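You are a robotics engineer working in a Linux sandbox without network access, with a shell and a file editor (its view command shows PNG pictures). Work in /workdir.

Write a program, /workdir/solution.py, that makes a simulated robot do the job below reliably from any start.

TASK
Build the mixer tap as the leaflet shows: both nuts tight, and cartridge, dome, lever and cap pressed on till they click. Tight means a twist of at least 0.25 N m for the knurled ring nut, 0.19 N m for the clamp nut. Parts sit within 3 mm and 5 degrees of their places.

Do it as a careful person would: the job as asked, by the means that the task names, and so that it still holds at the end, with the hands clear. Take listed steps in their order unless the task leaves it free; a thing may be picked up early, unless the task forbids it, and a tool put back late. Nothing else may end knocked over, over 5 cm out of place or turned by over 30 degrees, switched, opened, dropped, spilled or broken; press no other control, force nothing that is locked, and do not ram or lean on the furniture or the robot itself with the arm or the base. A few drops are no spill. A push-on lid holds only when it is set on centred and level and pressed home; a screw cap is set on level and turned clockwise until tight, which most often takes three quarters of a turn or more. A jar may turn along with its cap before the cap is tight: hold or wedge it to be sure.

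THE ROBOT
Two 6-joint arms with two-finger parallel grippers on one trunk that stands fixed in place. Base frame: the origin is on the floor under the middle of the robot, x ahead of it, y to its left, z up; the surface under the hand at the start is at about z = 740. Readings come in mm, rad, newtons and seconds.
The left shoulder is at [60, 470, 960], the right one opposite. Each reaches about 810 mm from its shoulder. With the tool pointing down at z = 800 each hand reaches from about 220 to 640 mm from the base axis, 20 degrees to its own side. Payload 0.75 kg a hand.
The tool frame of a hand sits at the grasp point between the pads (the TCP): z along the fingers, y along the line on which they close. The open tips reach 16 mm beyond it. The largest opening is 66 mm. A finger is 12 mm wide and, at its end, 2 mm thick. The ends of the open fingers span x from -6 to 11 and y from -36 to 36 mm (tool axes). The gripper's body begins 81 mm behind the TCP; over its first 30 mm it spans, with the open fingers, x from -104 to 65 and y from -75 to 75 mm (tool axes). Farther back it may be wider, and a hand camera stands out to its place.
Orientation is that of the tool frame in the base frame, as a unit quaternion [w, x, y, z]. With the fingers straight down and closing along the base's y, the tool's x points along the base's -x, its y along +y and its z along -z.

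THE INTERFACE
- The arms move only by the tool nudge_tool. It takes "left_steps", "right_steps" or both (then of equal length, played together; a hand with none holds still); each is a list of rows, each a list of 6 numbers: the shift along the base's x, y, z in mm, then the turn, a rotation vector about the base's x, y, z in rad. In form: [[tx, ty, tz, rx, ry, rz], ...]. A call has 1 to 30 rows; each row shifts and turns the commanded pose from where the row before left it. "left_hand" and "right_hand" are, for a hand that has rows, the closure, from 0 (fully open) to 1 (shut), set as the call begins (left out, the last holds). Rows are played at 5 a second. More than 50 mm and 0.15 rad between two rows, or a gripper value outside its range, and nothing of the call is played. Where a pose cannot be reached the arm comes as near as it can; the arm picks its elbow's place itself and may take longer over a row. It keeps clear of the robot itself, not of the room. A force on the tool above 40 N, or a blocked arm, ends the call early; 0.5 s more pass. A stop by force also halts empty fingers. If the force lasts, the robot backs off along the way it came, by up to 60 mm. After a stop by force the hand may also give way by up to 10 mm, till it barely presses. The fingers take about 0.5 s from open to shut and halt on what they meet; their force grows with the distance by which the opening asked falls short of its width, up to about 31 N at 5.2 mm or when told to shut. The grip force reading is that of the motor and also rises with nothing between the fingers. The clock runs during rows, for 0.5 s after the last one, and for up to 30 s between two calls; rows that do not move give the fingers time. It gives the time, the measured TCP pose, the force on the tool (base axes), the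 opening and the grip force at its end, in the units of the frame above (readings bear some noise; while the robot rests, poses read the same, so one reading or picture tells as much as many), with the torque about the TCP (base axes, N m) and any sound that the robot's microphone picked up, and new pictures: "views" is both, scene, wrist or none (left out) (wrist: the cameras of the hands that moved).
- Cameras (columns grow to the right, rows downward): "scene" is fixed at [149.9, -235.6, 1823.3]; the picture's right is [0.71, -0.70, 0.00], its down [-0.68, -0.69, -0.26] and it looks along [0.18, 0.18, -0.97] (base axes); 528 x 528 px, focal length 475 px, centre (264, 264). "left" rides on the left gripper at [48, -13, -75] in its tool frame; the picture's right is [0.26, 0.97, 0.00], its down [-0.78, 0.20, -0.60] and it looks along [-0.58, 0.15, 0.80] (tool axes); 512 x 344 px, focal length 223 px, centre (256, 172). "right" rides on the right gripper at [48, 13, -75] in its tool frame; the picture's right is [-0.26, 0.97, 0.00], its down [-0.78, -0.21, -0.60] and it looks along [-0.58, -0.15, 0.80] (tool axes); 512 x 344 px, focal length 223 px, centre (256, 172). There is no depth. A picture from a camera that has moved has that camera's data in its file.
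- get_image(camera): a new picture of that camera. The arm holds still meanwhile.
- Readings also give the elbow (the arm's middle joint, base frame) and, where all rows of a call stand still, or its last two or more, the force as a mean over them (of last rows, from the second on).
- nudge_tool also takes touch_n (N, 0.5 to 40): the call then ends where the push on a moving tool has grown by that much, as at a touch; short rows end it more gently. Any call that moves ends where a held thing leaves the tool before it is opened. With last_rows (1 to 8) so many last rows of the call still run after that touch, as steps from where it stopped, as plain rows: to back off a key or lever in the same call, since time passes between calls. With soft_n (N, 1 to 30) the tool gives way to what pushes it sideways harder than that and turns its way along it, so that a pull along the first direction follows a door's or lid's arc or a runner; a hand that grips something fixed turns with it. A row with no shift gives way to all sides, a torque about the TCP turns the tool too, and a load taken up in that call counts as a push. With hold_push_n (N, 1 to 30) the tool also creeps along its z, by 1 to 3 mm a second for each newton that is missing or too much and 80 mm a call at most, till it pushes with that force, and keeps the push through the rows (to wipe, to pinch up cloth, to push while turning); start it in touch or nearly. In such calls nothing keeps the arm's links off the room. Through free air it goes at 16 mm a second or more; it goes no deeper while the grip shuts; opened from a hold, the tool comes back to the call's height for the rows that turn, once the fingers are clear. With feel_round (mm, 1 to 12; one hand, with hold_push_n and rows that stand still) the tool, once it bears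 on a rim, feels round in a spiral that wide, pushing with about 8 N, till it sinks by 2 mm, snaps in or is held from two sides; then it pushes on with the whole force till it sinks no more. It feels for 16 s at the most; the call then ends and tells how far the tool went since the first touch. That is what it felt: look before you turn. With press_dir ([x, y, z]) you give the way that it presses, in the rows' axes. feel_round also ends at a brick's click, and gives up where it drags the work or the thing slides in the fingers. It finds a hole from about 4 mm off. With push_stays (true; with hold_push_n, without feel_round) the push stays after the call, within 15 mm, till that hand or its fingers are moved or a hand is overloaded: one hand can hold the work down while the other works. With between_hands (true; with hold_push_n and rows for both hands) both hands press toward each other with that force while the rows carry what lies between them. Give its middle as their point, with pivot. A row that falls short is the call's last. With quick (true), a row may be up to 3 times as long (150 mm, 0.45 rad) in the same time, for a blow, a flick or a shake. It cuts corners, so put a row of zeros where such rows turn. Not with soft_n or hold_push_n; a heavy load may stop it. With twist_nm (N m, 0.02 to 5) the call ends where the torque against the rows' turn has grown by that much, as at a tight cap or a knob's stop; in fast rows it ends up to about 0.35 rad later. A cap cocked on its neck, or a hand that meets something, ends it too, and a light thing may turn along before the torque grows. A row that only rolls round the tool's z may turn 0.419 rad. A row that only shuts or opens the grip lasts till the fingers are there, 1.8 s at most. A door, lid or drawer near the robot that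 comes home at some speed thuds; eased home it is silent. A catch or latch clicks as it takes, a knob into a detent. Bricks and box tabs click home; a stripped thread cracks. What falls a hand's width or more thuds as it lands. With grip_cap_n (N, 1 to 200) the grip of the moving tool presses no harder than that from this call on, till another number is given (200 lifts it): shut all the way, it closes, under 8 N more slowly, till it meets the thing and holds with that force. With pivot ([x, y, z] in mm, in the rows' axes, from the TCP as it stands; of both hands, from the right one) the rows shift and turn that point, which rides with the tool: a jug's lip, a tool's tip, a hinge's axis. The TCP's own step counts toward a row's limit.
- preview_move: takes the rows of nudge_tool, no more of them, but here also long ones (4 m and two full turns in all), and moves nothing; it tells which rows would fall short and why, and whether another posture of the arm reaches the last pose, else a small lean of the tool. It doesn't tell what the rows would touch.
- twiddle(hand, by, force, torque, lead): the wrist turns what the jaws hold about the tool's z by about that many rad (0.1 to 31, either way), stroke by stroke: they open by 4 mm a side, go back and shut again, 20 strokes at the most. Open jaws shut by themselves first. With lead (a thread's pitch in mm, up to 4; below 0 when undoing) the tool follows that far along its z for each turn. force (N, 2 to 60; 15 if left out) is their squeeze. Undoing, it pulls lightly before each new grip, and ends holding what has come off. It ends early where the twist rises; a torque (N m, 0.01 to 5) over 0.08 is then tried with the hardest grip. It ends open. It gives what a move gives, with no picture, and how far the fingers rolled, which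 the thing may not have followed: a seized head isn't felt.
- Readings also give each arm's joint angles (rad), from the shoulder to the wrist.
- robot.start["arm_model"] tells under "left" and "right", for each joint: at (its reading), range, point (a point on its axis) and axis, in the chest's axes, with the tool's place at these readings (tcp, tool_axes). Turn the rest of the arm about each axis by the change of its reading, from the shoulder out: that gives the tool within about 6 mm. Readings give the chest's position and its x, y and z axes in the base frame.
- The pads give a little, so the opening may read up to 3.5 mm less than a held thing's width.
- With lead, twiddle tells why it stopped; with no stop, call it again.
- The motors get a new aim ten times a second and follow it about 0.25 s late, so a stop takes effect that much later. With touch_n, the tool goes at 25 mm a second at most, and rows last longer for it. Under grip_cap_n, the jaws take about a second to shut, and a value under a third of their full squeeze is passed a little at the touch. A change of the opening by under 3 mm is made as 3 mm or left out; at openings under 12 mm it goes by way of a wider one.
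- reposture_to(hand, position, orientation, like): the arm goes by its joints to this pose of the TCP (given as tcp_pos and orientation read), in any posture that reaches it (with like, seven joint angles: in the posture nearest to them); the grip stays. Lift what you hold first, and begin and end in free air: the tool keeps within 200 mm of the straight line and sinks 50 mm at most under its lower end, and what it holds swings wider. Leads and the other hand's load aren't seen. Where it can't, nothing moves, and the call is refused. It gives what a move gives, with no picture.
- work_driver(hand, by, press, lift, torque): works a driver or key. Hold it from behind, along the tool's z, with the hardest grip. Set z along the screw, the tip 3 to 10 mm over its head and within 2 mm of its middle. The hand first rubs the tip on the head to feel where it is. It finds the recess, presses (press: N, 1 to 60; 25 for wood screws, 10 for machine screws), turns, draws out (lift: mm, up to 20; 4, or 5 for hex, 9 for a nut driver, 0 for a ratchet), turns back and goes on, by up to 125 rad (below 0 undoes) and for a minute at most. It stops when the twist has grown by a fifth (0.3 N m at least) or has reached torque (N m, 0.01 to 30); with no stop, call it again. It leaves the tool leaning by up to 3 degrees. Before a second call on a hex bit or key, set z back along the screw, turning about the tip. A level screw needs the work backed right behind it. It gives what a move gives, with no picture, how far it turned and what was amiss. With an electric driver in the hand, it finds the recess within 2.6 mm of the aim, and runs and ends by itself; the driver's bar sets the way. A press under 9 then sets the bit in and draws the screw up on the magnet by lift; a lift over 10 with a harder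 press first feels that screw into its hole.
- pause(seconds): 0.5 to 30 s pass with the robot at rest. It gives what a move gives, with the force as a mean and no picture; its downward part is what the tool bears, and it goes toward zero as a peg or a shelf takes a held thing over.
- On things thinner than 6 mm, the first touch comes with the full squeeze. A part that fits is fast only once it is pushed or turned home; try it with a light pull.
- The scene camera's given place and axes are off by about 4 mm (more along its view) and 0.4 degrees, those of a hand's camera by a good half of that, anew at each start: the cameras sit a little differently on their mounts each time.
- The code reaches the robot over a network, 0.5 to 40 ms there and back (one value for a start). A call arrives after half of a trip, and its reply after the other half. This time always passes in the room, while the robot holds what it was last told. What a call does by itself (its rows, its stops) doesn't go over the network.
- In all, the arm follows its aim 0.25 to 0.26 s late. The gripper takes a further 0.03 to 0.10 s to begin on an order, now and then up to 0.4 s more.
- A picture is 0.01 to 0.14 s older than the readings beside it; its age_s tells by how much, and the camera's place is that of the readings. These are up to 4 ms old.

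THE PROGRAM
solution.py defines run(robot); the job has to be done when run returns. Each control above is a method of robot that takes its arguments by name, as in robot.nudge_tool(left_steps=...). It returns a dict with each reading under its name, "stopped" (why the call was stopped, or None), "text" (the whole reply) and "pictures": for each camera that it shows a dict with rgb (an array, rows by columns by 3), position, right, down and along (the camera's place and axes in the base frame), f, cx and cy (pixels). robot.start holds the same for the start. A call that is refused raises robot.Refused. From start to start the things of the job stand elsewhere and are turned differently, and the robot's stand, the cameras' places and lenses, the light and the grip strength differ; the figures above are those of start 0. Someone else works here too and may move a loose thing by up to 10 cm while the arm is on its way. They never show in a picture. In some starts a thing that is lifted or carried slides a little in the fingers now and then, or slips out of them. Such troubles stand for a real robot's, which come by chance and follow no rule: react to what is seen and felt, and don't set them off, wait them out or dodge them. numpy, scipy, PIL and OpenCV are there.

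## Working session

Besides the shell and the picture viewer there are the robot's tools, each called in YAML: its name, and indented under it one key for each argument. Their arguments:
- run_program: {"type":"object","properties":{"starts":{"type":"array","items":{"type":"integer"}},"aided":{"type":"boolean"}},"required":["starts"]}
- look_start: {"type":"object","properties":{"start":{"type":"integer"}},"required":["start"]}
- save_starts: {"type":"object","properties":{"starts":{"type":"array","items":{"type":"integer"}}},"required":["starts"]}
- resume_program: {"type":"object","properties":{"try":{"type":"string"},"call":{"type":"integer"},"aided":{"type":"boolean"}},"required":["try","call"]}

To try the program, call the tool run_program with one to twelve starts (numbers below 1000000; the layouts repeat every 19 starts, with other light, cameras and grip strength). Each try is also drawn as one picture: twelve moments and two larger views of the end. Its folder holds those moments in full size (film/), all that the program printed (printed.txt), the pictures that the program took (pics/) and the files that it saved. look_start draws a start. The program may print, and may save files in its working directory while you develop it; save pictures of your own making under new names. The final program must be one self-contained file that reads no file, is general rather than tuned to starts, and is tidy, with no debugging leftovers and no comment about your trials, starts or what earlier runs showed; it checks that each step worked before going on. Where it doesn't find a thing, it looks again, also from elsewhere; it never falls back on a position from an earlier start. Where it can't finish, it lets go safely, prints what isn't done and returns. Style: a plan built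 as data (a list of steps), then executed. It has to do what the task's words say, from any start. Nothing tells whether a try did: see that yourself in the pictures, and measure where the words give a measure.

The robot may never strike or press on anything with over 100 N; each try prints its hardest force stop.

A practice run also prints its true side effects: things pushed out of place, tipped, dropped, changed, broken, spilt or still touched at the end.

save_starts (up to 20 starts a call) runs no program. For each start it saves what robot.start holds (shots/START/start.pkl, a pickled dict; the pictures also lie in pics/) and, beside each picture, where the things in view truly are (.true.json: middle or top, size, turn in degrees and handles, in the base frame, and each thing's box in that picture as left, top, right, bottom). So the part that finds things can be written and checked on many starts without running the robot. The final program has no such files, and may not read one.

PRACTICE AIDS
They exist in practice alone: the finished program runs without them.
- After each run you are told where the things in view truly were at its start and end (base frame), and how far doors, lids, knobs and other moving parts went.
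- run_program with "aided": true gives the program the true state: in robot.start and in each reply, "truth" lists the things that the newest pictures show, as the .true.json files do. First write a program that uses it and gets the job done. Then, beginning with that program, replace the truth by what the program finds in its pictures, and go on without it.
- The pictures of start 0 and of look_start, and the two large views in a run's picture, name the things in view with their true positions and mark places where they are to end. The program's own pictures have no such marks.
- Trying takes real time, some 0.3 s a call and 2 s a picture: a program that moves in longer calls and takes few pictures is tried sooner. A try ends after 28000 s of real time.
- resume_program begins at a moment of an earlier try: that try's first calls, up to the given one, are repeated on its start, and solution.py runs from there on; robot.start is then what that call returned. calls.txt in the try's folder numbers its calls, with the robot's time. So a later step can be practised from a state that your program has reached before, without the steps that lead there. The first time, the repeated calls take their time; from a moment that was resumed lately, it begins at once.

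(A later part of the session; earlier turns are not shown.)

```bash
cd /workdir; awk '$1>655 && $1<690' runs/042_start102/trace.txt | cut -c1-200; echo; awk '$1>853 && $1<880' runs/042_start95/trace.txt | cut -c1-200; echo;  awk '$1>1336 && $1<1358' runs/042_start95/trace.txt | cut -c1-200; grep -l jump runs/042*/log.txt
```

```text
655.5 r follow<turn_nut<tighten n49 [496.9 -103.4 880.6] sp21 miss [0.4 0.5 -0.8] dq [-0.0 0.4 -0.6 0.1 0.4 -0.2] lead [0.1 -1.1 -0.1 -0.4 -0.2 0.2] off [0.7 -0.2 -1.0] F[1.5 1.9 1.7] w54 
656.4 r relax<tighten<do n2 [496.9 -103.3 880.6] sp21  lead [0.1 -1.6 -0.3 -0.2 -0.0 -0.1] off [0.7 -0.2 -1.0] F[4.3 2.9 0.2] w54 
657.8 r open<tighten<do n3 [496.9 -103.3 880.8] sp21  lead [0.1 -1.5 -0.3 -0.2 -0.1 -0.1] off [0.7 -0.2 -1.0] F[3.2 2.7 -1.4] w66 
658.5 r look<tighten<do n1 [496.9 -103.3 880.9] sp21  lead [0.1 -1.5 -0.2 -0.2 -0.1 -0.1] off [0.7 -0.2 -1.0] F[2.3 2.5 -0.3] w66 
670.5 r follow<go<grip_nut n27 [496.9 -104.4 884.5] sp23 miss [0.3 -0.3 4.2] dq [-0.0 -0.5 0.2 -0.1 0.0 0.1] lead [0.1 -1.6 -0.6 -0.1 0.3 -0.5] off [0.7 -0.2 -1.0] F[11.5 10.2 0.2] w66 
671.4 r follow<settle<grip_nut n2 [497.4 -104.0 881.8] sp24 miss [1.0 0.1 1.6] dq [-0.1 -0.1 -0.2 0.1 -0.0 0.0] lead [0.2 -1.5 -0.4 0.1 0.4 -0.5] off [0.7 -0.2 -1.0] F[11.9 9.8 1.1] w66 
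672.4 r follow<settle<grip_nut n2 [496.2 -103.6 881.8] sp24 miss [-0.2 0.6 1.2] dq [0.1 -0.0 -0.2 0.0 0.2 -0.0] lead [0.1 -1.5 -0.2 0.1 0.2 -0.4] off [0.7 -0.2 -1.0] F[5.3 5.3 -1.2] w66 
673.3 r follow<settle<grip_nut n2 [496.1 -105.3 877.0] sp25 miss [-0.3 -1.1 -3.3] dq [-0.0 0.0 0.5 -0.1 -0.4 0.0] lead [0.1 -0.2 -0.8 -0.0 0.6 -0.4] off [0.7 -0.2 -1.0] F[3.3 2.0 3.4] w66 
674.3 r follow<settle<grip_nut n2 [496.9 -104.7 878.7] sp24 miss [0.4 -0.6 -1.6] dq [-0.0 0.3 -0.2 -0.2 0.1 -0.0] lead [0.1 -0.5 -1.0 0.3 0.5 -0.4] off [0.7 -0.2 -1.0] F[-10.1 -8.8 0.5] w66 
675.2 r follow<settle<grip_nut n2 [496.2 -102.8 882.1] sp23 miss [-0.4 1.2 1.9] dq [0.0 0.2 -0.7 0.3 0.6 -0.0] lead [0.1 -2.1 -0.3 -0.1 -0.0 -0.3] off [0.7 -0.2 -1.0] F[-2.8 -2.7 -3.8] w66 
676.2 r follow<settle<grip_nut n2 [496.8 -102.7 879.8] sp23 miss [0.1 1.2 -0.4] dq [0.0 0.0 0.0 0.2 -0.3 0.0] lead [0.1 -0.3 -0.4 -0.4 0.2 -0.4] off [0.7 -0.2 -1.0] F[1.5 1.8 3.2] w66 
677.1 r follow<settle<grip_nut n2 [495.4 -106.4 875.5] sp23 miss [-1.1 -2.4 -4.3] dq [-0.0 0.2 0.5 -0.3 0.0 0.0] lead [0.1 -0.5 -0.9 0.0 0.5 -0.4] off [0.7 -0.2 -1.0] F[-7.6 -6.7 -0.7] w66 
678.1 l relax<recover<do n2 [247.1 450.3 1051.1] sp262  lead [0.9 0.1 -0.9 -0.4 0.3 0.7] off [-0.6 -1.0 -2.6] F[-2.5 -0.2 0.7] w66 
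679.0 r relax<recover<do n2 [495.1 -106.5 875.5] sp23  lead [0.1 -1.3 -0.6 0.0 0.1 -0.2] off [0.7 -0.2 -1.0] F[3.4 2.5 1.0] w66 
681.0 r follow<recover<do n7 [495.3 -105.9 922.3] sp12 miss [0.1 0.6 1.8] dq [0.0 0.1 -0.6 0.1 0.4 0.1] lead [0.0 -2.2 -0.7 -0.1 0.2 -0.2] off [0.7 -0.2 -1.0] F[8.1 6.9 -1.5] w66 
687.2 r follow<go<travel n28 [454.2 -105.7 932.9] sp17 miss [-0.7 -1.4 -1.0] dq [-0.1 -0.7 1.6 0.2 -0.9 0.1] lead [0.2 -2.0 -0.6 0.1 0.3 -0.0] off [0.8 -0.2 -0.9] F[5.0 5.1 -2.4] w66 
688.0 r look<view<<genexpr> n1 [454.1 -105.6 933.2] sp17  lead [0.2 -2.0 -0.5 0.1 0.3 -0.1] off [0.7 -0.3 -0.8] F[5.4 4.8 -1.4] w66 

853.9 r relax<tighten<do n2 [440.5 -43.4 882.6] sp21  lead [-0.2 -1.3 -1.5 0.4 0.1 0.0] off [-2.4 -1.7 -2.2] F[-10.1 -10.6 -8.8] w54 
855.6 r open<tighten<do n3 [440.6 -43.7 882.6] sp21  lead [-0.2 -1.4 -1.3 0.4 -0.1 0.1] off [-2.4 -1.7 -2.2] F[-4.4 -4.4 -1.6] w66 
856.3 r look<tighten<do n1 [440.6 -43.7 882.7] sp21  lead [-0.2 -1.4 -1.3 0.4 -0.1 0.1] off [-2.4 -1.7 -2.2] F[-5.0 -4.8 -1.4] w66 
868.2 r follow<go<grip_nut n27 [440.4 -45.1 886.4] sp22 miss [0.1 0.1 7.4] dq [0.0 -0.8 0.1 0.0 0.2 -0.3] lead [0.0 -1.3 -1.3 -0.4 -0.1 0.7] off [-2.4 -1.7 -2.2] F[3.1 3.2 -1.6] w66 
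869.1 r follow<settle<grip_nut n2 [441.1 -45.2 880.7] sp24 miss [1.0 0.3 1.6] dq [-0.0 0.0 -0.3 -0.1 0.1 -0.0] lead [0.1 -1.4 -0.9 -0.4 -0.2 0.9] off [-2.4 -1.7 -2.2] F[9.3 10.5 0.3] w66 
870.0 r follow<settle<grip_nut n2 [439.2 -45.4 876.8] sp25 miss [-0.9 0.2 -2.7] dq [-0.0 -0.0 0.6 0.2 -0.5 -0.1] lead [0.1 -1.3 -1.6 -0.4 0.3 0.9] off [-2.4 -1.7 -2.2] F[12.5 13.1 -1.4] w66 
870.9 r follow<settle<grip_nut n2 [441.6 -44.9 882.9] sp24 miss [1.4 0.5 3.8] dq [-0.0 -0.0 -0.6 -0.2 0.4 0.0] lead [0.1 -1.3 -1.4 -0.4 -0.0 0.9] off [-2.4 -1.7 -2.2] F[-1.8 -1.7 -3.6] w66 
871.8 r follow<settle<grip_nut n2 [439.7 -45.2 876.4] sp25 miss [-0.4 0.3 -2.7] dq [0.0 0.1 0.3 0.1 -0.4 -0.0] lead [0.1 -1.4 -1.3 -0.3 0.2 0.9] off [-2.4 -1.7 -2.2] F[12.3 14.1 -0.7] w66 
872.7 r follow<settle<grip_nut n2 [440.2 -45.1 882.2] sp24 miss [0.0 0.3 3.1] dq [0.0 -0.1 -0.5 -0.0 0.5 0.1] lead [0.0 -1.3 -1.4 -0.5 -0.2 0.9] off [-2.4 -1.7 -2.2] F[-0.8 -0.3 -3.9] w66 
873.6 r follow<settle<grip_nut n2 [441.1 -45.2 880.4] sp24 miss [1.2 0.2 1.3] dq [-0.0 -0.3 0.3 -0.2 -0.5 -0.0] lead [0.1 0.1 -1.6 -0.3 0.3 0.9] off [-2.4 -1.7 -2.2] F[3.6 2.9 2.4] w66 
874.5 r follow<settle<grip_nut n2 [438.6 -47.2 875.9] sp25 miss [-1.5 -1.7 -3.3] dq [0.0 0.2 0.2 -0.0 0.3 -0.0] lead [0.0 -0.1 -1.1 -0.2 -0.0 0.9] off [-2.4 -1.7 -2.2] F[-1.2 -0.6 2.2] w66 
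875.5 l relax<recover<do n2 [247.6 451.1 1050.1] sp260  lead [0.3 0.1 -1.2 -0.3 0.7 -0.2] off [-0.8 -0.6 -2.4] F[0.7 -0.5 2.9] w66 
876.4 r relax<recover<do n2 [438.3 -47.2 874.2] sp25  lead [-0.0 -0.9 -1.6 -0.3 0.3 0.7] off [-2.4 -1.7 -2.2] F[-1.2 -0.7 -1.3] w66 
878.3 r follow<recover<do n7 [437.6 -47.8 916.8] sp16 miss [-0.7 -0.7 -2.4] dq [-0.0 -0.3 1.0 0.1 -0.6 -0.1] lead [0.0 -1.3 -3.0 -0.4 1.0 0.7] off [-2.4 -1.7 -2.2] F[1.5 2.2 -5.0] w66 

1336.9 r follow<turn_nut<tighten n28 [440.1 -44.8 898.9] sp18 miss [-0.6 -0.1 -1.5] dq [-0.1 0.3 -0.3 0.4 0.3 -0.3] lead [0.2 -0.2 -1.1 -0.3 0.4 2.2] off [0.2 -0.5 0.4] F[-12.6 -14.8 -0.2] w47 
1337.8 r relax<tighten<do n2 [440.1 -44.8 898.9] sp18  lead [0.0 -0.8 -1.1 0.1 0.6 1.7] off [0.2 -0.5 0.4] F[1.9 2.6 2.1] w47 
1339.5 r open<tighten<do n3 [440.1 -45.0 901.8] sp18  lead [0.1 -0.7 -0.8 0.1 0.1 1.7] off [0.2 -0.5 0.4] F[-10.6 -12.4 -1.6] w66 
1340.2 r look<tighten<do n1 [440.2 -44.9 901.9] sp18  lead [0.1 -0.7 -0.6 0.1 0.1 1.7] off [0.2 -0.5 0.4] F[-9.4 -13.1 -2.0] w66 
1347.8 r follow<go<grip_nut n17 [440.8 -44.6 898.9] sp17 miss [-0.3 1.1 -0.8] dq [0.0 0.7 -1.1 0.2 0.8 -0.3] lead [0.0 -1.3 0.9 -0.0 -1.1 1.9] off [0.2 -0.5 0.4] F[-9.0 -9.1 -0.6] w66 
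1348.7 r follow<settle<grip_nut n2 [441.0 -44.7 898.7] sp17 miss [-0.5 0.5 -0.1] dq [-0.0 0.2 -0.3 0.2 0.2 -0.0] lead [0.0 -1.4 1.2 -0.4 -1.3 2.1] off [0.3 -0.5 0.3] F[-9.7 -10.0 -0.9] w66 
1349.6 r follow<settle<grip_nut n2 [442.7 -46.3 898.6] sp17 miss [1.2 -1.1 0.0] dq [-0.0 0.0 -0.0 -0.4 0.0 0.5] lead [0.0 -1.4 1.2 0.1 -1.3 1.6] off [0.3 -0.5 0.3] F[-9.7 -9.9 -1.4] w66 
1350.5 r follow<settle<grip_nut n2 [441.4 -45.8 897.9] sp17 miss [0.2 -0.3 -0.9] dq [-0.0 0.0 0.1 -0.0 -0.1 -0.0] lead [0.1 -1.5 1.1 0.1 -0.8 1.7] off [0.3 -0.5 0.3] F[4.5 4.6 1.4] w66 
1351.5 r follow<settle<grip_nut n2 [440.5 -45.9 898.1] sp17 miss [-1.0 -0.2 -1.5] dq [0.0 0.1 0.1 0.1 0.1 0.0] lead [0.0 -2.8 1.0 0.1 -0.9 1.7] off [0.3 -0.5 0.3] F[14.1 15.0 1.3] w66 
1352.4 r follow<settle<grip_nut n2 [441.8 -44.6 904.0] sp16 miss [0.7 0.7 4.6] dq [-0.0 0.0 -1.0 0.1 0.7 -0.0] lead [0.0 -2.8 1.5 0.0 -1.6 1.7] off [0.3 -0.5 0.3] F[7.1 7.4 -1.0] w66 
1353.3 r follow<settle<grip_nut n2 [440.2 -46.5 897.7] sp18 miss [-0.8 -1.1 -2.0] dq [0.0 -0.1 0.6 -0.1 -0.2 0.2] lead [0.0 -2.7 0.7 0.1 -1.1 1.5] off [0.3 -0.5 0.3] F[-0.1 -0.1 -4.1] w66 
1354.2 r follow<settle<grip_nut n2 [442.1 -44.8 903.4] sp16 miss [0.9 0.7 3.7] dq [-0.0 -0.0 -0.7 0.0 0.4 -0.1] lead [0.1 -2.6 1.2 0.1 -1.4 1.7] off [0.3 -0.5 0.3] F[-2.8 -1.6 -3.4] w66 
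1355.1 l relax<recover<do n2 [244.7 451.9 1050.0] sp261  lead [0.5 0.5 -1.4 -0.4 0.7 -0.0] off [-1.0 -0.6 -2.6] F[-0.5 0.5 1.6] w66 
1356.0 r relax<recover<do n2 [441.6 -45.1 901.0] sp17  lead [0.1 -1.8 0.4 0.0 -0.6 1.8] off [0.3 -0.5 0.3] F[10.8 11.1 0.7] w66 
1357.9 r follow<recover<do n7 [441.1 -46.0 945.5] sp5 miss [-0.6 -1.0 -0.5] dq [-0.0 0.1 -0.0 0.0 0.3 -0.2] lead [0.1 -1.3 1.2 -0.1 -1.4 2.1] off [0.3 -0.5 0.3] F[-12.6 -12.2 -4.2] w66 
runs/042_start100/log.txt
```

```bash
cd /workdir; awk '$1>440 && $1<680' runs/042_start100/log.txt | cut -c1-220; awk '$1>525 && $1<556' runs/042_start100/trace.txt | cut -c1-230
```

```text
448.7 see limiter ring 0.72 [0.1 0.1 0.0] [0.0 -0.0 0.0] #23 T[293.0 -38.0 760.0] t0 y125
454.4 at [-0.8 -0.5 -0.6] [-1.2 -1.4 4.0] 
457.9 set down limiter ring [287.9 -148.5 756.0] tilt 0.00 slant 0.00 
461.2 load limiter ring 30.80 0.83 [0.6 0.1 -1.3] [0.0 -2.2 0.0] #24 T[287.0 -154.0 784.0] t0 y125
466.2 down [0.9 0.4 1.0] [-3.8 -5.5 7.9] 
472.5 see limiter ring 0.74 [0.2 -0.0 0.0] [0.0 -0.0 -0.0] #25 T[288.0 -156.0 760.0] t0 y125
472.5 STEP fit the spout (6) cpu 72 calls 249
472.5 pick right spout (1 -90 90) [523.4 -246.3 763.1] tilt 90.19 slant 4.72 
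480.7 see spout 0.62 [-0.2 4.7 -0.0] [0.0 0.0 -0.4] #26 T[516.0 -279.0 761.0] t90 y84
486.5 at [-0.0 -0.1 0.4] [-5.9 -2.6 2.0] 
490.0 set down spout [547.8 -425.3 768.1] tilt 90.21 slant 4.71 
499.4 load spout 21.90 0.56 [0.8 0.1 3.3] [-0.1 -2.3 -0.8] #27 T[514.0 -342.0 780.0] t90 y-89
503.0 down [-0.2 0.1 -2.0] [2.6 0.0 -0.5] 
509.4 see spout 0.54 [-2.0 -0.0 0.0] [0.0 0.0 -1.9] #28 T[516.0 -339.0 761.0] t90 y-92
509.4 pick right spout (1 90 250) [514.3 -364.1 763.1] tilt 90.21 slant 20.13 
517.8 see spout 0.39 [1.0 1.2 0.0] [0.0 -0.0 -0.6] #29 T[516.0 -339.0 761.0] t90 y-92
525.4 at [0.5 -0.8 0.0] [-5.7 -1.5 2.2] 
528.8 set down spout [516.0 -241.9 743.3] tilt 6.88 slant 46.83 
538.9    jump [0.5 16.2 2.5 -51.4 1.7 -303.3] [-1.3 0.4 -0.7] 
539.7 load spout 21.60 0.28 [2.3 0.2 2.2] [0.3 0.7 -0.3] #30 T[534.0 -337.0 895.0] t29 y1
541.0    jump [0.5 17.8 1.7 -56.4 4.6 -298.8] [-2.9 -0.3 0.0] 
546.2 down [-8.2 -4.6 90.6] [-7.1 -2.6 0.6] 
548.7    !! heard: thud None 
550.8    jump [1.2 0.9 18.2 -9.5 -22.8 14.2] [0.4 0.5 -4.9] 
552.9 see spout 0.32 [1.0 -0.6 -0.0] [-0.0 0.0 4.6] #31 T[510.0 -362.0 765.0] t21 y8
552.9 pick right spout (0 0 270) [510.1 -317.0 769.0] tilt 6.88 slant 6.88 
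557.8 see spout 0.26 [-0.5 -1.6 -0.0] [0.0 0.0 1.1] #32 T[510.0 -362.0 765.0] t21 y8
571.0 searched spout False (([512.8 -329.9 768.8] 7.04)) #33 spout [512.8 -329.9 768.8] t7 0.42
571.0 pick right spout (0 0 270) [512.8 -329.9 768.8] tilt 7.04 slant 7.04 
580.2 see spout 0.26 [-0.6 -0.2 0.0] [-0.0 0.0 0.2] #34 T[510.0 -362.0 765.0] t21 y8
593.2 searched spout False (([512.9 -329.9 768.8] 7.05)) #35 spout [512.9 -329.9 768.8] t7 0.40
593.2 pick right spout (0 0 270) [512.9 -329.9 768.8] tilt 7.05 slant 7.05 
602.1 see spout 0.29 [-1.0 0.1 0.0] [0.0 0.0 0.6] #36 T[510.0 -362.0 765.0] t21 y8
609.5 at [0.2 -0.9 1.0] [1.9 0.8 -3.3] 
620.3 load spout 55.80 0.54 [11.7 0.7 -4.1] [-0.3 16.6 -0.1] #37 T[304.0 -44.0 931.0] t18 y-88
620.3 body 0.75 plate 29.89 [-0.6 3.1 0.0] -0.47 #38 T[391.0 -49.0 820.0] t0 y-90
620.3 TROUBLE the spout sits askew in the fingers 
622.5 set down spout [515.8 -289.9 743.3] tilt 6.88 slant 6.88 
629.7 load spout 55.60 0.58 [-0.6 -0.1 -0.4] [-0.8 -2.5 -1.8] #39 T[515.0 -385.0 786.0] t17 y4
636.3 down [0.2 -1.1 -0.3] [-9.1 -2.3 1.2] 
641.3 see spout 0.51 [1.4 -1.2 -0.0] [0.0 0.0 -0.4] #40 T[515.0 -387.0 762.0] t8 y0
641.3 pick right spout (0 0 270) [515.7 -356.3 768.9] tilt 6.89 slant 6.89 
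644.2 see spout 0.54 [0.2 0.3 -0.0] [0.0 0.0 -0.1] #41 T[515.0 -387.0 762.0] t8 y0
649.5 at [0.7 -0.1 -0.1] [1.1 0.1 3.1] 
655.1    !! stopped in row 4 (right hand): the held thing left the tool; the commanded pose is now the measured one 
655.1 TROUBLE the right arm was stopped: stopped in row 4 (right hand): the held thing left the tool; the commanded pose is now the measured one 
674.9 searched spout False (([513.5 -347.8 768.7] 6.92)) #42 spout [513.5 -347.8 768.7] t6 0.63
674.9 pick right spout (0 0 270) [513.5 -347.8 768.7] tilt 6.92 slant 6.92 
525.4 r follow<settle<approach n2 [515.6 -363.4 768.8] sp196 miss [0.4 -0.9 -0.0] dq [-0.1 0.0 -0.0 -0.0 -0.0 -0.1] lead [-0.1 -1.0 -0.4 0.2 0.2 -0.2] off [-1.0 0.0 -4.2] F[-5.7 -1.5 2.2] w41 
527.1 r shut<pick<prepare n5 [515.0 -363.0 768.4] sp196  lead [-0.1 -1.0 -0.4 -0.5 0.3 0.9] off [-1.0 0.0 -4.2] F[-3.0 -0.7 1.1] w22 
528.8 r follow<go<move n6 [512.8 -363.1 789.1] sp195 miss [-2.2 -0.1 -3.3] dq [0.1 0.4 0.0 -0.2 0.3 0.3] lead [-0.2 -2.6 -0.8 0.3 -0.0 -0.6] off [-1.0 0.0 -4.2] F[1.6 -0.1 -10.0] w22 
538.9 r follow<go<travel n50 [525.3 -305.1 907.3] sp233 miss [0.6 -0.1 107.3] dq [-0.4 -15.8 -2.4 50.4 -2.7 304.3] lead [0.4 14.9 1.3 -47.7 2.2 -307.3] off [-1.0 -0.0 -4.2] F[-1.3 0.4 -0.7] w22 
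539.7 r look<set_down<prepare n1 [525.1 -305.0 907.1] sp233  lead [-0.0 -1.0 -0.5 -0.0 -0.1 -0.1] off [0.0 0.0 0.0] F[-0.5 0.1 -1.7] w22 
541.0 r follow<go<move n26 [522.4 -305.2 894.0] sp234 miss [-2.3 -1.1 109.2] dq [-0.3 -17.1 -1.9 56.3 -4.3 299.0] lead [0.5 16.8 1.2 -56.5 4.5 -298.8] off [0.0 0.0 0.0] F[-2.9 -0.3 0.0] w22 
542.0 r follow<settle<set_down n2 [521.7 -306.0 882.7] sp234 miss [-0.9 -0.8 -6.5] dq [-0.2 0.7 -0.3 2.6 -0.2 -3.0] lead [0.2 -1.0 0.2 -2.8 -0.1 3.1] off [0.0 0.0 0.0] F[-1.9 -1.1 -1.0] w22 
542.7 r follow<settle<set_down n2 [521.6 -306.0 882.5] sp234 miss [-0.2 -0.2 4.0] dq [-0.0 -0.6 -0.3 3.1 0.3 -3.2] lead [0.2 -0.4 0.4 -5.5 -0.3 6.3] off [-1.0 0.7 -5.9] F[-2.1 -2.0 0.1] w22 
543.6 r follow<settle<set_down n2 [521.4 -306.0 880.5] sp234 miss [-0.3 -0.2 2.2] dq [-0.0 -0.3 -0.2 2.1 0.2 -2.4] lead [0.2 -0.3 0.5 -6.0 -0.4 7.2] off [-0.9 0.8 -4.1] F[-2.6 -1.3 0.2] w22 
546.2 r follow<set_down<prepare n43 [520.5 -307.4 870.4] sp234 miss [-4.2 -3.3 93.5] dq [-0.8 -15.6 -1.7 58.4 -5.9 296.1] lead [1.0 15.2 1.6 -61.0 7.1 -292.2] off [-0.8 1.0 -3.4] F[-7.1 -2.6 0.6] w22 
547.3 r relax<let_go<set_down n2 [514.0 -315.1 952.5] sp200  lead [0.9 7.9 8.4 -44.2 -16.0 50.4] off [-0.8 1.0 -3.4] F[0.7 -0.2 -9.0] w22 
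548.7 r open<let_go<set_down n3 [516.3 -314.6 958.2] sp198  lead [1.1 8.3 8.8 -44.8 -15.9 50.8] off [-0.8 1.0 -3.4] F[2.5 2.2 -4.1] w41 heard: thud
550.8 r follow<let_go<set_down n7 [487.6 -320.8 1082.0] sp138 miss [-3.2 -7.8 90.4] dq [-1.0 -1.6 -17.8 9.1 23.0 -13.8] lead [1.3 -0.4 18.0 -11.3 -23.8 16.9] off [-0.8 1.0 -3.4] F[0.4 0.5 -4.9] w41 
552.2 r open<let_go<set_down n3 [487.6 -320.3 1083.1] sp137  lead [0.1 -0.8 -0.3 -1.4 -0.3 0.8] off [0.0 0.0 0.0] F[1.5 -0.1 -5.3] w66 
552.9 r look<set_down<prepare n1 [487.6 -320.1 1083.4] sp138  lead [0.0 -0.7 -0.4 -1.3 -0.2 0.8] off [0.0 0.0 0.0] F[0.2 0.2 -4.4] w66 
```

```bash
cd /workdir; grep -n "" runs/042_start108/log.txt | sed -n '/STEP fit the base seal/,/STEP fit the lower/p' | cut -c1-170; echo;  grep -n "" runs/042_start95/log.txt | sed -n '/STEP fit the base seal/,/STEP make room/p' | grep -v "lower \[.*\] \[.* [0-5]\.[0-9]\] $" | cut -c1-170
```

```text
13:156.4 STEP fit the base seal (2) cpu 56 calls 63
14:156.4 pick right base seal (0 -20 0) [411.7 79.3 765.4] tilt 0.00 slant 20.00 
15:164.1 see base seal 0.62 [0.3 0.1 0.0] [0.0 0.0 0.0] #5 T[416.0 76.0 765.0] t0 y-90
16:169.8 at [-0.3 -0.4 1.0] [-8.2 -14.9 4.7] 
17:177.5 load base seal 4.30 0.85 [3.3 -0.3 -0.2] [6.1 0.7 0.4] #6 T[496.0 -53.0 905.0] t4 y-126
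18:177.5 body 0.74 plate 48.82 [0.4 -0.3 0.0] -0.22 #7 T[491.0 -49.0 820.0] t0 y-90
19:180.2 over right (0 -20 0) 20.75 [0.1 0.1 135.5 -0.5 -0.4] 
20:185.5 hooked [-3.4 -7.8 121.8 -9.3 2.4] [-2.7 -1.7 6.4] 
21:202.7 body 0.78 plate 145.35 [-0.4 -0.1 0.0] -0.19 #8 T[491.0 -49.0 820.0] t0 y-90
22:202.7 on tap? base seal 0.82 [-1.8 -2.6 119.1] 35.98 -2.53 #9 T[488.0 -53.0 876.0] t36 y-128
23:202.7 STEP fit the base ring (3) cpu 57 calls 85
24:202.7 pick left base ring (0 10 0) [511.6 79.3 761.4] tilt 0.01 slant 9.99 
25:213.8 see base ring 0.80 [-0.4 0.1 0.0] [0.0 -0.0 -0.0] #10 T[516.0 76.0 762.0] t0 y-90
26:218.0 at [0.4 -0.4 -0.7] [5.5 -5.3 5.9] 
27:221.5 set down base ring [298.5 51.9 740.0] tilt 0.00 slant 10.00 
28:226.6 load base ring 57.40 0.72 [-0.0 -0.4 0.1] [-0.4 -1.0 0.6] #11 T[303.0 47.0 769.0] t0 y-156
29:230.4 down [1.1 -1.3 0.4] [0.6 -0.3 4.5] 
30:235.9 see base ring 0.64 [0.8 -0.3 0.0] [-0.0 -0.0 0.0] #12 T[305.0 46.0 746.0] t0 y-155
31:235.9 pick right base ring (0 10 0) [300.2 50.2 745.5] tilt 0.00 slant 10.00 
32:245.7 see base ring 0.63 [0.8 0.3 -0.0] [0.0 -0.0 0.0] #13 T[305.0 46.0 746.0] t0 y-155
33:251.1 at [0.9 0.2 0.6] [-3.7 -6.9 3.2] 
34:260.9 load base ring 56.80 0.60 [0.1 0.2 -1.1] [-0.1 -0.4 0.2] #14 T[491.0 -51.0 907.0] t0 y145
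35:260.9 body 0.52 plate 39.00 [0.4 0.5 -0.0] -0.23 #15 T[491.0 -49.0 820.0] t0 y-90
36:268.1 over right (0 10 0) 9.61 [-0.3 0.3 132.9 -0.3 0.0] 
37:269.6 lower [0.5 1.4 130.4 0.7 -0.5] [10.3 10.4 2.3] 
38:274.9 wiggle 9 [0.8 1.5 129.7 0.2 -0.2] [10.5 11.0 13.3] 
39:280.1 wiggle 12 [0.6 1.1 129.6 -0.0 0.1] [4.7 4.4 13.0] 
40:285.4 wiggle 15 [0.4 0.9 125.8 0.0 0.3] [5.2 4.3 12.1] 
41:286.9 lower [0.7 1.2 126.0 0.5 -0.3] [8.7 8.1 7.2] 
42:292.1 wiggle 9 [0.5 1.2 125.6 0.1 0.0] [5.4 4.8 11.2] 
43:297.4 wiggle 12 [0.2 1.4 125.4 -0.1 -0.4] [4.5 3.3 14.7] 
44:302.6 wiggle 15 [-0.1 1.2 124.9 -0.1 -0.2] [5.0 4.7 17.0] 
45:307.9 wiggle 20 [-0.3 0.9 124.1 -0.0 0.1] [-3.9 -4.3 16.5] 
46:307.9 TROUBLE the base ring does not go on 
47:309.7 set down base ring [393.9 -164.4 756.0] tilt 0.00 slant 10.00 
48:315.9 load base ring 56.80 0.49 [-3.5 -0.0 -0.6] [-0.1 -20.6 -0.1] #16 T[396.0 -168.0 786.0] t17 y145
49:319.4 down [2.3 1.4 8.8] [1.1 1.2 2.1] 
50:324.1 see base ring 0.78 [0.4 0.5 0.0] [0.0 -0.0 -0.0] #17 T[401.0 -168.0 762.0] t0 y146
51:324.1 pick right base ring (0 10 0) [395.9 -164.4 761.5] tilt 0.01 slant 10.01 
52:326.5 see base ring 0.76 [0.3 -0.3 0.1] [0.0 -0.0 0.0] #18 T[401.0 -168.0 762.0] t0 y146
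53:330.7 at [0.2 0.0 -0.1] [-6.8 -4.5 4.2] 
54:340.4 load base ring 56.80 0.58 [0.0 0.2 -0.7] [0.1 -0.2 -0.2] #19 T[490.0 -51.0 908.0] t0 y146
55:340.4 body 0.56 plate 41.91 [0.1 0.1 -0.0] -0.24 #20 T[491.0 -49.0 820.0] t0 y-90
56:346.6 over right (0 10 0) 9.91 [-0.0 -0.7 134.9 -0.2 -0.3] 
57:348.1 lower [1.0 2.3 129.8 0.5 -0.5] [3.8 4.4 6.9] 
58:349.7 lower [1.8 3.0 128.8 0.7 -0.7] [-3.6 -1.9 5.5] 
59:354.9 wiggle 9 [1.5 2.0 128.8 0.2 -0.3] [11.7 11.6 11.8] 
60:360.2 wiggle 12 [1.2 1.7 128.4 0.1 -0.1] [-3.7 -4.5 8.1] 
61:365.4 wiggle 15 [0.2 1.1 127.1 0.1 0.3] [0.3 0.4 12.0] 
62:370.7 wiggle 20 [-0.0 0.8 125.7 0.0 0.4] [1.0 1.9 16.5] 
63:372.2 lower [-0.1 1.0 126.2 0.4 -0.2] [6.6 5.2 3.7] 
64:377.4 wiggle 9 [-0.1 1.0 125.9 -0.3 -0.3] [6.5 6.7 13.9] 
65:382.7 wiggle 12 [-0.2 0.9 125.8 -0.0 0.1] [-8.6 -8.1 7.9] 
66:387.9 wiggle 15 [-0.2 0.9 125.4 0.3 0.1] [7.8 8.2 15.7] 
67:393.2 wiggle 20 [-0.4 0.4 124.9 -0.0 0.3] [-4.5 -3.6 16.3] 
68:393.2 TROUBLE the base ring does not go on 
69:395.0 set down base ring [393.9 -164.4 756.0] tilt 0.00 slant 10.00 
70:401.1 load base ring 56.80 0.50 [-1.5 0.2 -2.6] [-0.2 -12.9 -0.1] #21 T[399.0 -167.0 787.0] t15 y146
71:405.8 down [0.6 -0.3 2.3] [1.5 1.1 13.2] 
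72:410.4 see base ring 0.54 [0.5 -0.1 -0.0] [-0.0 0.0 0.0] #22 T[400.0 -168.0 762.0] t0 y146
73:410.4 pick right base ring (0 10 0) [395.0 -164.8 761.5] tilt 0.00 slant 10.00 
74:413.4 see base ring 0.74 [0.2 0.3 0.0] [0.0 -0.0 0.0] #23 T[400.0 -168.0 762.0] t0 y146
75:423.2 at [0.9 0.5 -0.1] [-1.9 -1.6 1.8] 
76:432.8 load base ring 57.80 0.57 [0.0 -0.1 -1.0] [0.0 -0.1 -0.0] #24 T[491.0 -49.0 908.0] t0 y162
77:432.8 body 0.56 plate 39.92 [-0.2 -0.5 -0.0] -0.27 #25 T[491.0 -49.0 820.0] t0 y-90
78:439.9 over right (0 10 0) 9.30 [-0.4 -0.1 133.1 -0.2 -0.1] 
79:441.5 lower [1.2 2.0 128.0 0.5 -0.6] [6.6 6.2 11.5] 
80:443.1 lower [1.4 2.1 127.7 1.0 -0.6] [2.8 1.7 11.9] 
81:448.3 wiggle 9 [0.5 0.9 127.4 0.1 0.2] [3.4 4.5 9.2] 
82:453.6 wiggle 12 [0.1 0.6 126.4 0.3 0.6] [-8.3 -7.6 9.4] 
83:458.8 wiggle 15 [-3.5 -3.0 119.0 -1.4 1.3] [-7.4 -7.0 13.6] 
84:460.3 lower [-2.2 -1.6 119.6 -0.1 0.3] [3.7 3.2 10.3] 
85:465.6 wiggle 9 [-1.8 -1.4 119.5 -0.7 0.4] [3.0 3.6 15.4] 
86:470.8 wiggle 12 [-1.4 -1.1 119.8 -0.4 0.8] [-12.3 -12.2 12.5] 
87:476.1 wiggle 15 [-1.5 -1.5 118.8 -0.3 0.6] [-12.4 -11.9 14.9] 
88:481.3 wiggle 20 [-0.8 -0.7 116.8 -0.4 0.3] [5.2 4.2 19.5] 
89:481.3 TROUBLE the base ring does not go on 
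90:483.2 set down base ring [393.9 -164.4 756.0] tilt 0.00 slant 10.00 
91:489.7 load base ring 57.10 0.43 [-2.7 0.3 -4.9] [0.1 -31.8 0.2] #26 T[397.0 -170.0 789.0] t26 y165
92:492.4 down [-1.0 0.1 13.8] [-0.9 0.2 2.1] 
93:497.3 see base ring 0.74 [1.9 1.3 0.0] [0.0 -0.0 0.0] #27 T[397.0 -168.0 762.0] t0 y168
94:497.3 pick right base ring (0 10 0) [392.5 -164.4 761.5] tilt 0.00 slant 10.00 
95:499.7 see base ring 0.77 [0.1 0.1 0.0] [0.0 -0.0 -0.0] #28 T[397.0 -168.0 762.0] t0 y168
96:503.9 at [-0.0 0.3 -0.3] [-4.3 -5.1 3.8] 
97:513.5 load base ring 56.80 0.59 [0.6 0.0 1.7] [-0.0 2.1 0.0] #29 T[490.0 -50.0 905.0] t2 y168
98:513.5 body 0.55 plate 39.92 [0.7 0.8 -0.0] -0.27 #30 T[491.0 -49.0 820.0] t0 y-90
99:520.5 over right (0 10 0) 11.19 [-0.5 -0.3 133.2 -0.6 0.5] 
100:522.0 lower [1.5 1.5 129.4 0.6 -0.8] [15.4 14.1 2.7] 
101:523.5 wiggle 9 [0.8 0.8 127.6 0.0 -0.1] [-5.1 -5.6 4.6] 
102:525.0 lower [1.3 1.2 125.4 0.3 -0.4] [0.7 1.5 17.3] 
103:530.3 wiggle 9 [0.1 1.4 122.5 -0.1 0.1] [0.3 1.8 4.8] 
104:531.8 lower [-0.2 0.8 115.4 0.1 0.1] [10.8 11.1 1.8] 
105:533.4 lower [1.0 1.6 114.6 0.4 -0.4] [1.8 1.6 15.1] 
106:538.6 wiggle 9 [0.5 1.5 114.3 -0.4 -0.3] [-0.4 0.5 10.3] 
107:543.9 wiggle 12 [-0.5 -0.5 103.0 -0.7 0.8] [6.5 7.0 3.2] 
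108:545.4 lower [0.2 -0.5 90.4 -0.2 -0.1] [13.7 14.1 -2.7] 
109:546.9 lower [0.1 0.2 80.2 0.2 -0.3] [0.3 1.1 2.6] 
110:548.5 lower [0.1 0.4 70.5 -0.0 -0.1] [0.1 0.7 2.9] 
111:550.0 lower [0.1 0.3 60.1 0.1 -0.2] [1.0 0.3 2.9] 
112:551.5 lower [0.5 0.2 50.2 0.1 -0.2] [0.1 1.4 2.7] 
113:553.0 lower [0.6 0.3 39.9 0.2 -0.2] [1.3 1.2 3.0] 
114:559.7 STEP fit the lower slide ring (4) cpu 64 calls 276

12:149.7 STEP fit the base seal (2) cpu 51 calls 68
13:149.7 pick right base seal (0 10 0) [366.1 80.3 765.5] tilt 0.01 slant 10.01 
14:157.5 see base seal 0.59 [0.8 -0.1 0.0] [0.0 -0.0 0.0] #3 T[366.0 76.0 765.0] t0 y-90
15:162.1 at [1.1 -0.2 0.1] [-5.3 -8.0 2.9] 
16:170.3 load base seal 4.00 0.80 [2.0 -0.6 0.3] [1.8 -0.5 -0.1] #4 T[439.0 -53.0 904.0] t0 y-125
17:170.3 body 0.72 plate 45.33 [0.5 0.2 0.0] -0.34 #5 T[441.0 -49.0 820.0] t0 y-90
18:173.3 over right (0 10 0) 9.30 [0.1 -0.3 136.0 -0.4 -0.1] 
19:184.0 hooked [0.1 1.7 119.9 7.1 6.8] [0.8 0.5 4.3] 
20:197.0 body 0.73 plate 147.44 [-0.2 0.0 0.0] -0.28 #6 T[441.0 -49.0 820.0] t0 y-90
21:197.0 on tap? base seal 0.77 [0.8 0.2 106.8] 17.79 -0.58 #7 T[441.0 -48.0 865.0] t17 y-129
22:197.0 STEP fit the base ring (3) cpu 53 calls 96
23:197.0 pick right base ring (0 0 0) [324.5 -23.9 761.3] tilt 0.02 slant 0.02 
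24:202.4 see base ring 0.53 [0.3 -0.4 -0.0] [-0.0 0.0 -0.0] #8 T[325.0 -28.0 762.0] t0 y146
25:206.5 at [-0.1 0.3 -0.5] [2.3 2.3 1.8] 
26:214.8 load base ring 57.80 0.42 [0.1 -0.1 -1.0] [0.1 -0.4 0.0] #9 T[442.0 -50.0 911.0] t0 y156
27:214.8 body 0.59 plate 55.49 [0.1 -0.1 0.0] -0.48 #10 T[441.0 -49.0 820.0] t0 y-90
28:221.9 over right (0 0 0) 0.24 [0.3 0.0 134.2 0.2 -0.3] 
31:226.5    !! heard: thud None 
38:235.6 wiggle 9 [-0.7 -1.0 60.6 -0.2 0.2] [-8.9 -9.1 0.3] 
41:244.9 STEP fit the lower slide ring (4) cpu 55 calls 126
42:244.9 pick left slide ring (0 -20 0) [466.4 164.9 766.7] tilt 0.01 slant 19.99 
43:255.7 see slide ring 0.75 [0.4 0.1 0.1] [0.0 0.0 0.0] #11 T[466.0 161.0 766.0] t0 y-90
44:262.6 at [-0.4 0.2 -0.2] [-12.1 7.5 1.8] 
45:277.0 load slide ring 53.10 0.43 [-0.1 -0.1 -0.7] [0.0 0.7 0.1] #12 T[438.0 -49.0 898.0] t1 y15
46:277.0 body 0.77 plate 80.98 [0.4 0.8 -0.0] -0.31 #13 T[441.0 -49.0 820.0] t0 y-90
47:279.3 over left (0 -20 0) 19.35 [0.1 0.6 135.8 -0.0 0.1] 
49:282.3 lower [-0.3 1.1 115.3 0.2 -0.2] [-5.6 9.9 -1.3] 
50:283.8 lower [0.7 -0.9 110.2 -0.3 -0.5] [-1.8 2.2 7.0] 
51:285.4 lower [0.8 -1.1 105.8 -0.5 -0.5] [-11.3 14.1 6.0] 
52:286.9 lower [0.9 -1.3 105.1 -0.9 -0.4] [-8.4 9.7 9.4] 
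53:292.1 wiggle 9 [0.7 -0.9 104.8 -0.3 -0.0] [-1.0 2.3 8.0] 
54:297.3 wiggle 12 [0.7 -0.9 104.6 0.1 -0.0] [0.7 0.3 13.5] 
55:302.5 wiggle 15 [1.0 -1.2 103.7 -0.3 0.0] [-1.7 2.1 12.8] 
56:307.8 wiggle 20 [0.8 -1.2 103.3 -0.2 -0.1] [9.4 -13.1 19.1] 
57:307.8 TROUBLE the slide ring does not go on 
58:308.7 set down slide ring [445.0 88.0 756.0] tilt 0.00 slant 20.00 
59:319.6 load slide ring 52.90 0.75 [-0.7 0.4 -2.0] [-0.1 -9.7 -0.4] #14 T[446.0 84.0 786.0] t15 y-107
60:322.4 down [4.5 -0.1 7.0] [3.3 -2.1 5.7] 
61:327.1 see slide ring 0.71 [0.9 -0.2 0.1] [0.0 -0.0 0.0] #15 T[449.0 84.0 759.0] t0 y-108
62:328.1 pick left slide ring (0 -20 0) [366.3 165.5 766.7] tilt 0.00 slant 20.00 
63:332.0 see slide ring 0.73 [0.1 0.1 0.1] [0.0 -0.0 -0.0] #16 T[366.0 161.0 766.0] t0 y-90
64:337.8 at [0.7 -0.4 0.7] [2.4 -1.9 3.1] 
65:350.3 load slide ring 53.10 0.39 [-0.9 -0.2 -0.5] [0.2 -0.5 0.5] #17 T[441.0 -49.0 908.0] t0 y104
66:350.3 body 0.77 plate 79.41 [0.1 0.1 -0.0] -0.30 #18 T[441.0 -49.0 820.0] t0 y-90
67:356.4 over left (0 -20 0) 20.28 [-0.3 -0.5 136.8 -0.3 0.4] 
72:364.0 lower [1.1 -1.5 103.8 -0.7 -0.6] [-2.0 1.7 12.9] 
73:369.3 wiggle 9 [1.0 -1.2 103.5 -0.2 -0.0] [0.8 -3.9 12.5] 
74:374.5 wiggle 12 [0.9 -1.3 103.3 0.0 -0.1] [-6.3 8.0 10.7] 
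75:379.7 wiggle 15 [1.2 -1.6 102.2 -0.0 -0.4] [-0.2 -1.1 14.3] 
76:384.9 wiggle 20 [1.2 -1.7 101.7 -0.1 -0.3] [-3.6 4.0 16.7] 
77:384.9 TROUBLE the slide ring does not go on 
78:385.8 set down slide ring [264.7 16.9 740.0] tilt 0.00 slant 20.00 
79:396.1 load slide ring 52.90 0.71 [-2.1 -0.1 -1.1] [-0.2 -7.5 -1.0] #19 T[267.0 8.0 765.0] t15 y-80
80:399.0 down [2.3 -3.2 5.8] [-4.9 9.1 5.9] 
81:403.9 see slide ring 0.66 [-0.0 0.4 0.0] [0.0 0.0 -0.0] #20 T[268.0 8.0 743.0] t0 y-79
82:404.8 pick right slide ring (0 0 0) [267.6 12.8 743.5] tilt 0.00 slant 0.00 
83:419.8 see slide ring 0.60 [0.2 0.3 -0.0] [-0.0 0.0 0.0] #21 T[268.0 8.0 743.0] t0 y-79
84:426.9 at [-0.6 0.1 -0.6] [3.4 4.7 3.7] 
85:437.2 load slide ring 53.70 0.57 [0.1 -0.0 -0.1] [0.1 -1.2 0.0] #22 T[441.0 -50.0 905.0] t0 y162
86:437.2 body 0.75 plate 57.74 [-0.2 -0.6 0.0] -0.42 #23 T[441.0 -49.0 820.0] t0 y-90
87:442.5 over right (0 0 0) 1.25 [0.2 0.2 133.4 -0.1 0.1] 
88:444.0 lower [0.2 -0.3 117.9 -0.1 0.2] [15.9 17.9 -0.2] 
90:447.0 lower [0.9 -0.2 93.4 -0.4 0.2] [-12.4 -13.4 -0.5] 
96:460.7 STEP make room for the spout (5) cpu 60 calls 238
```

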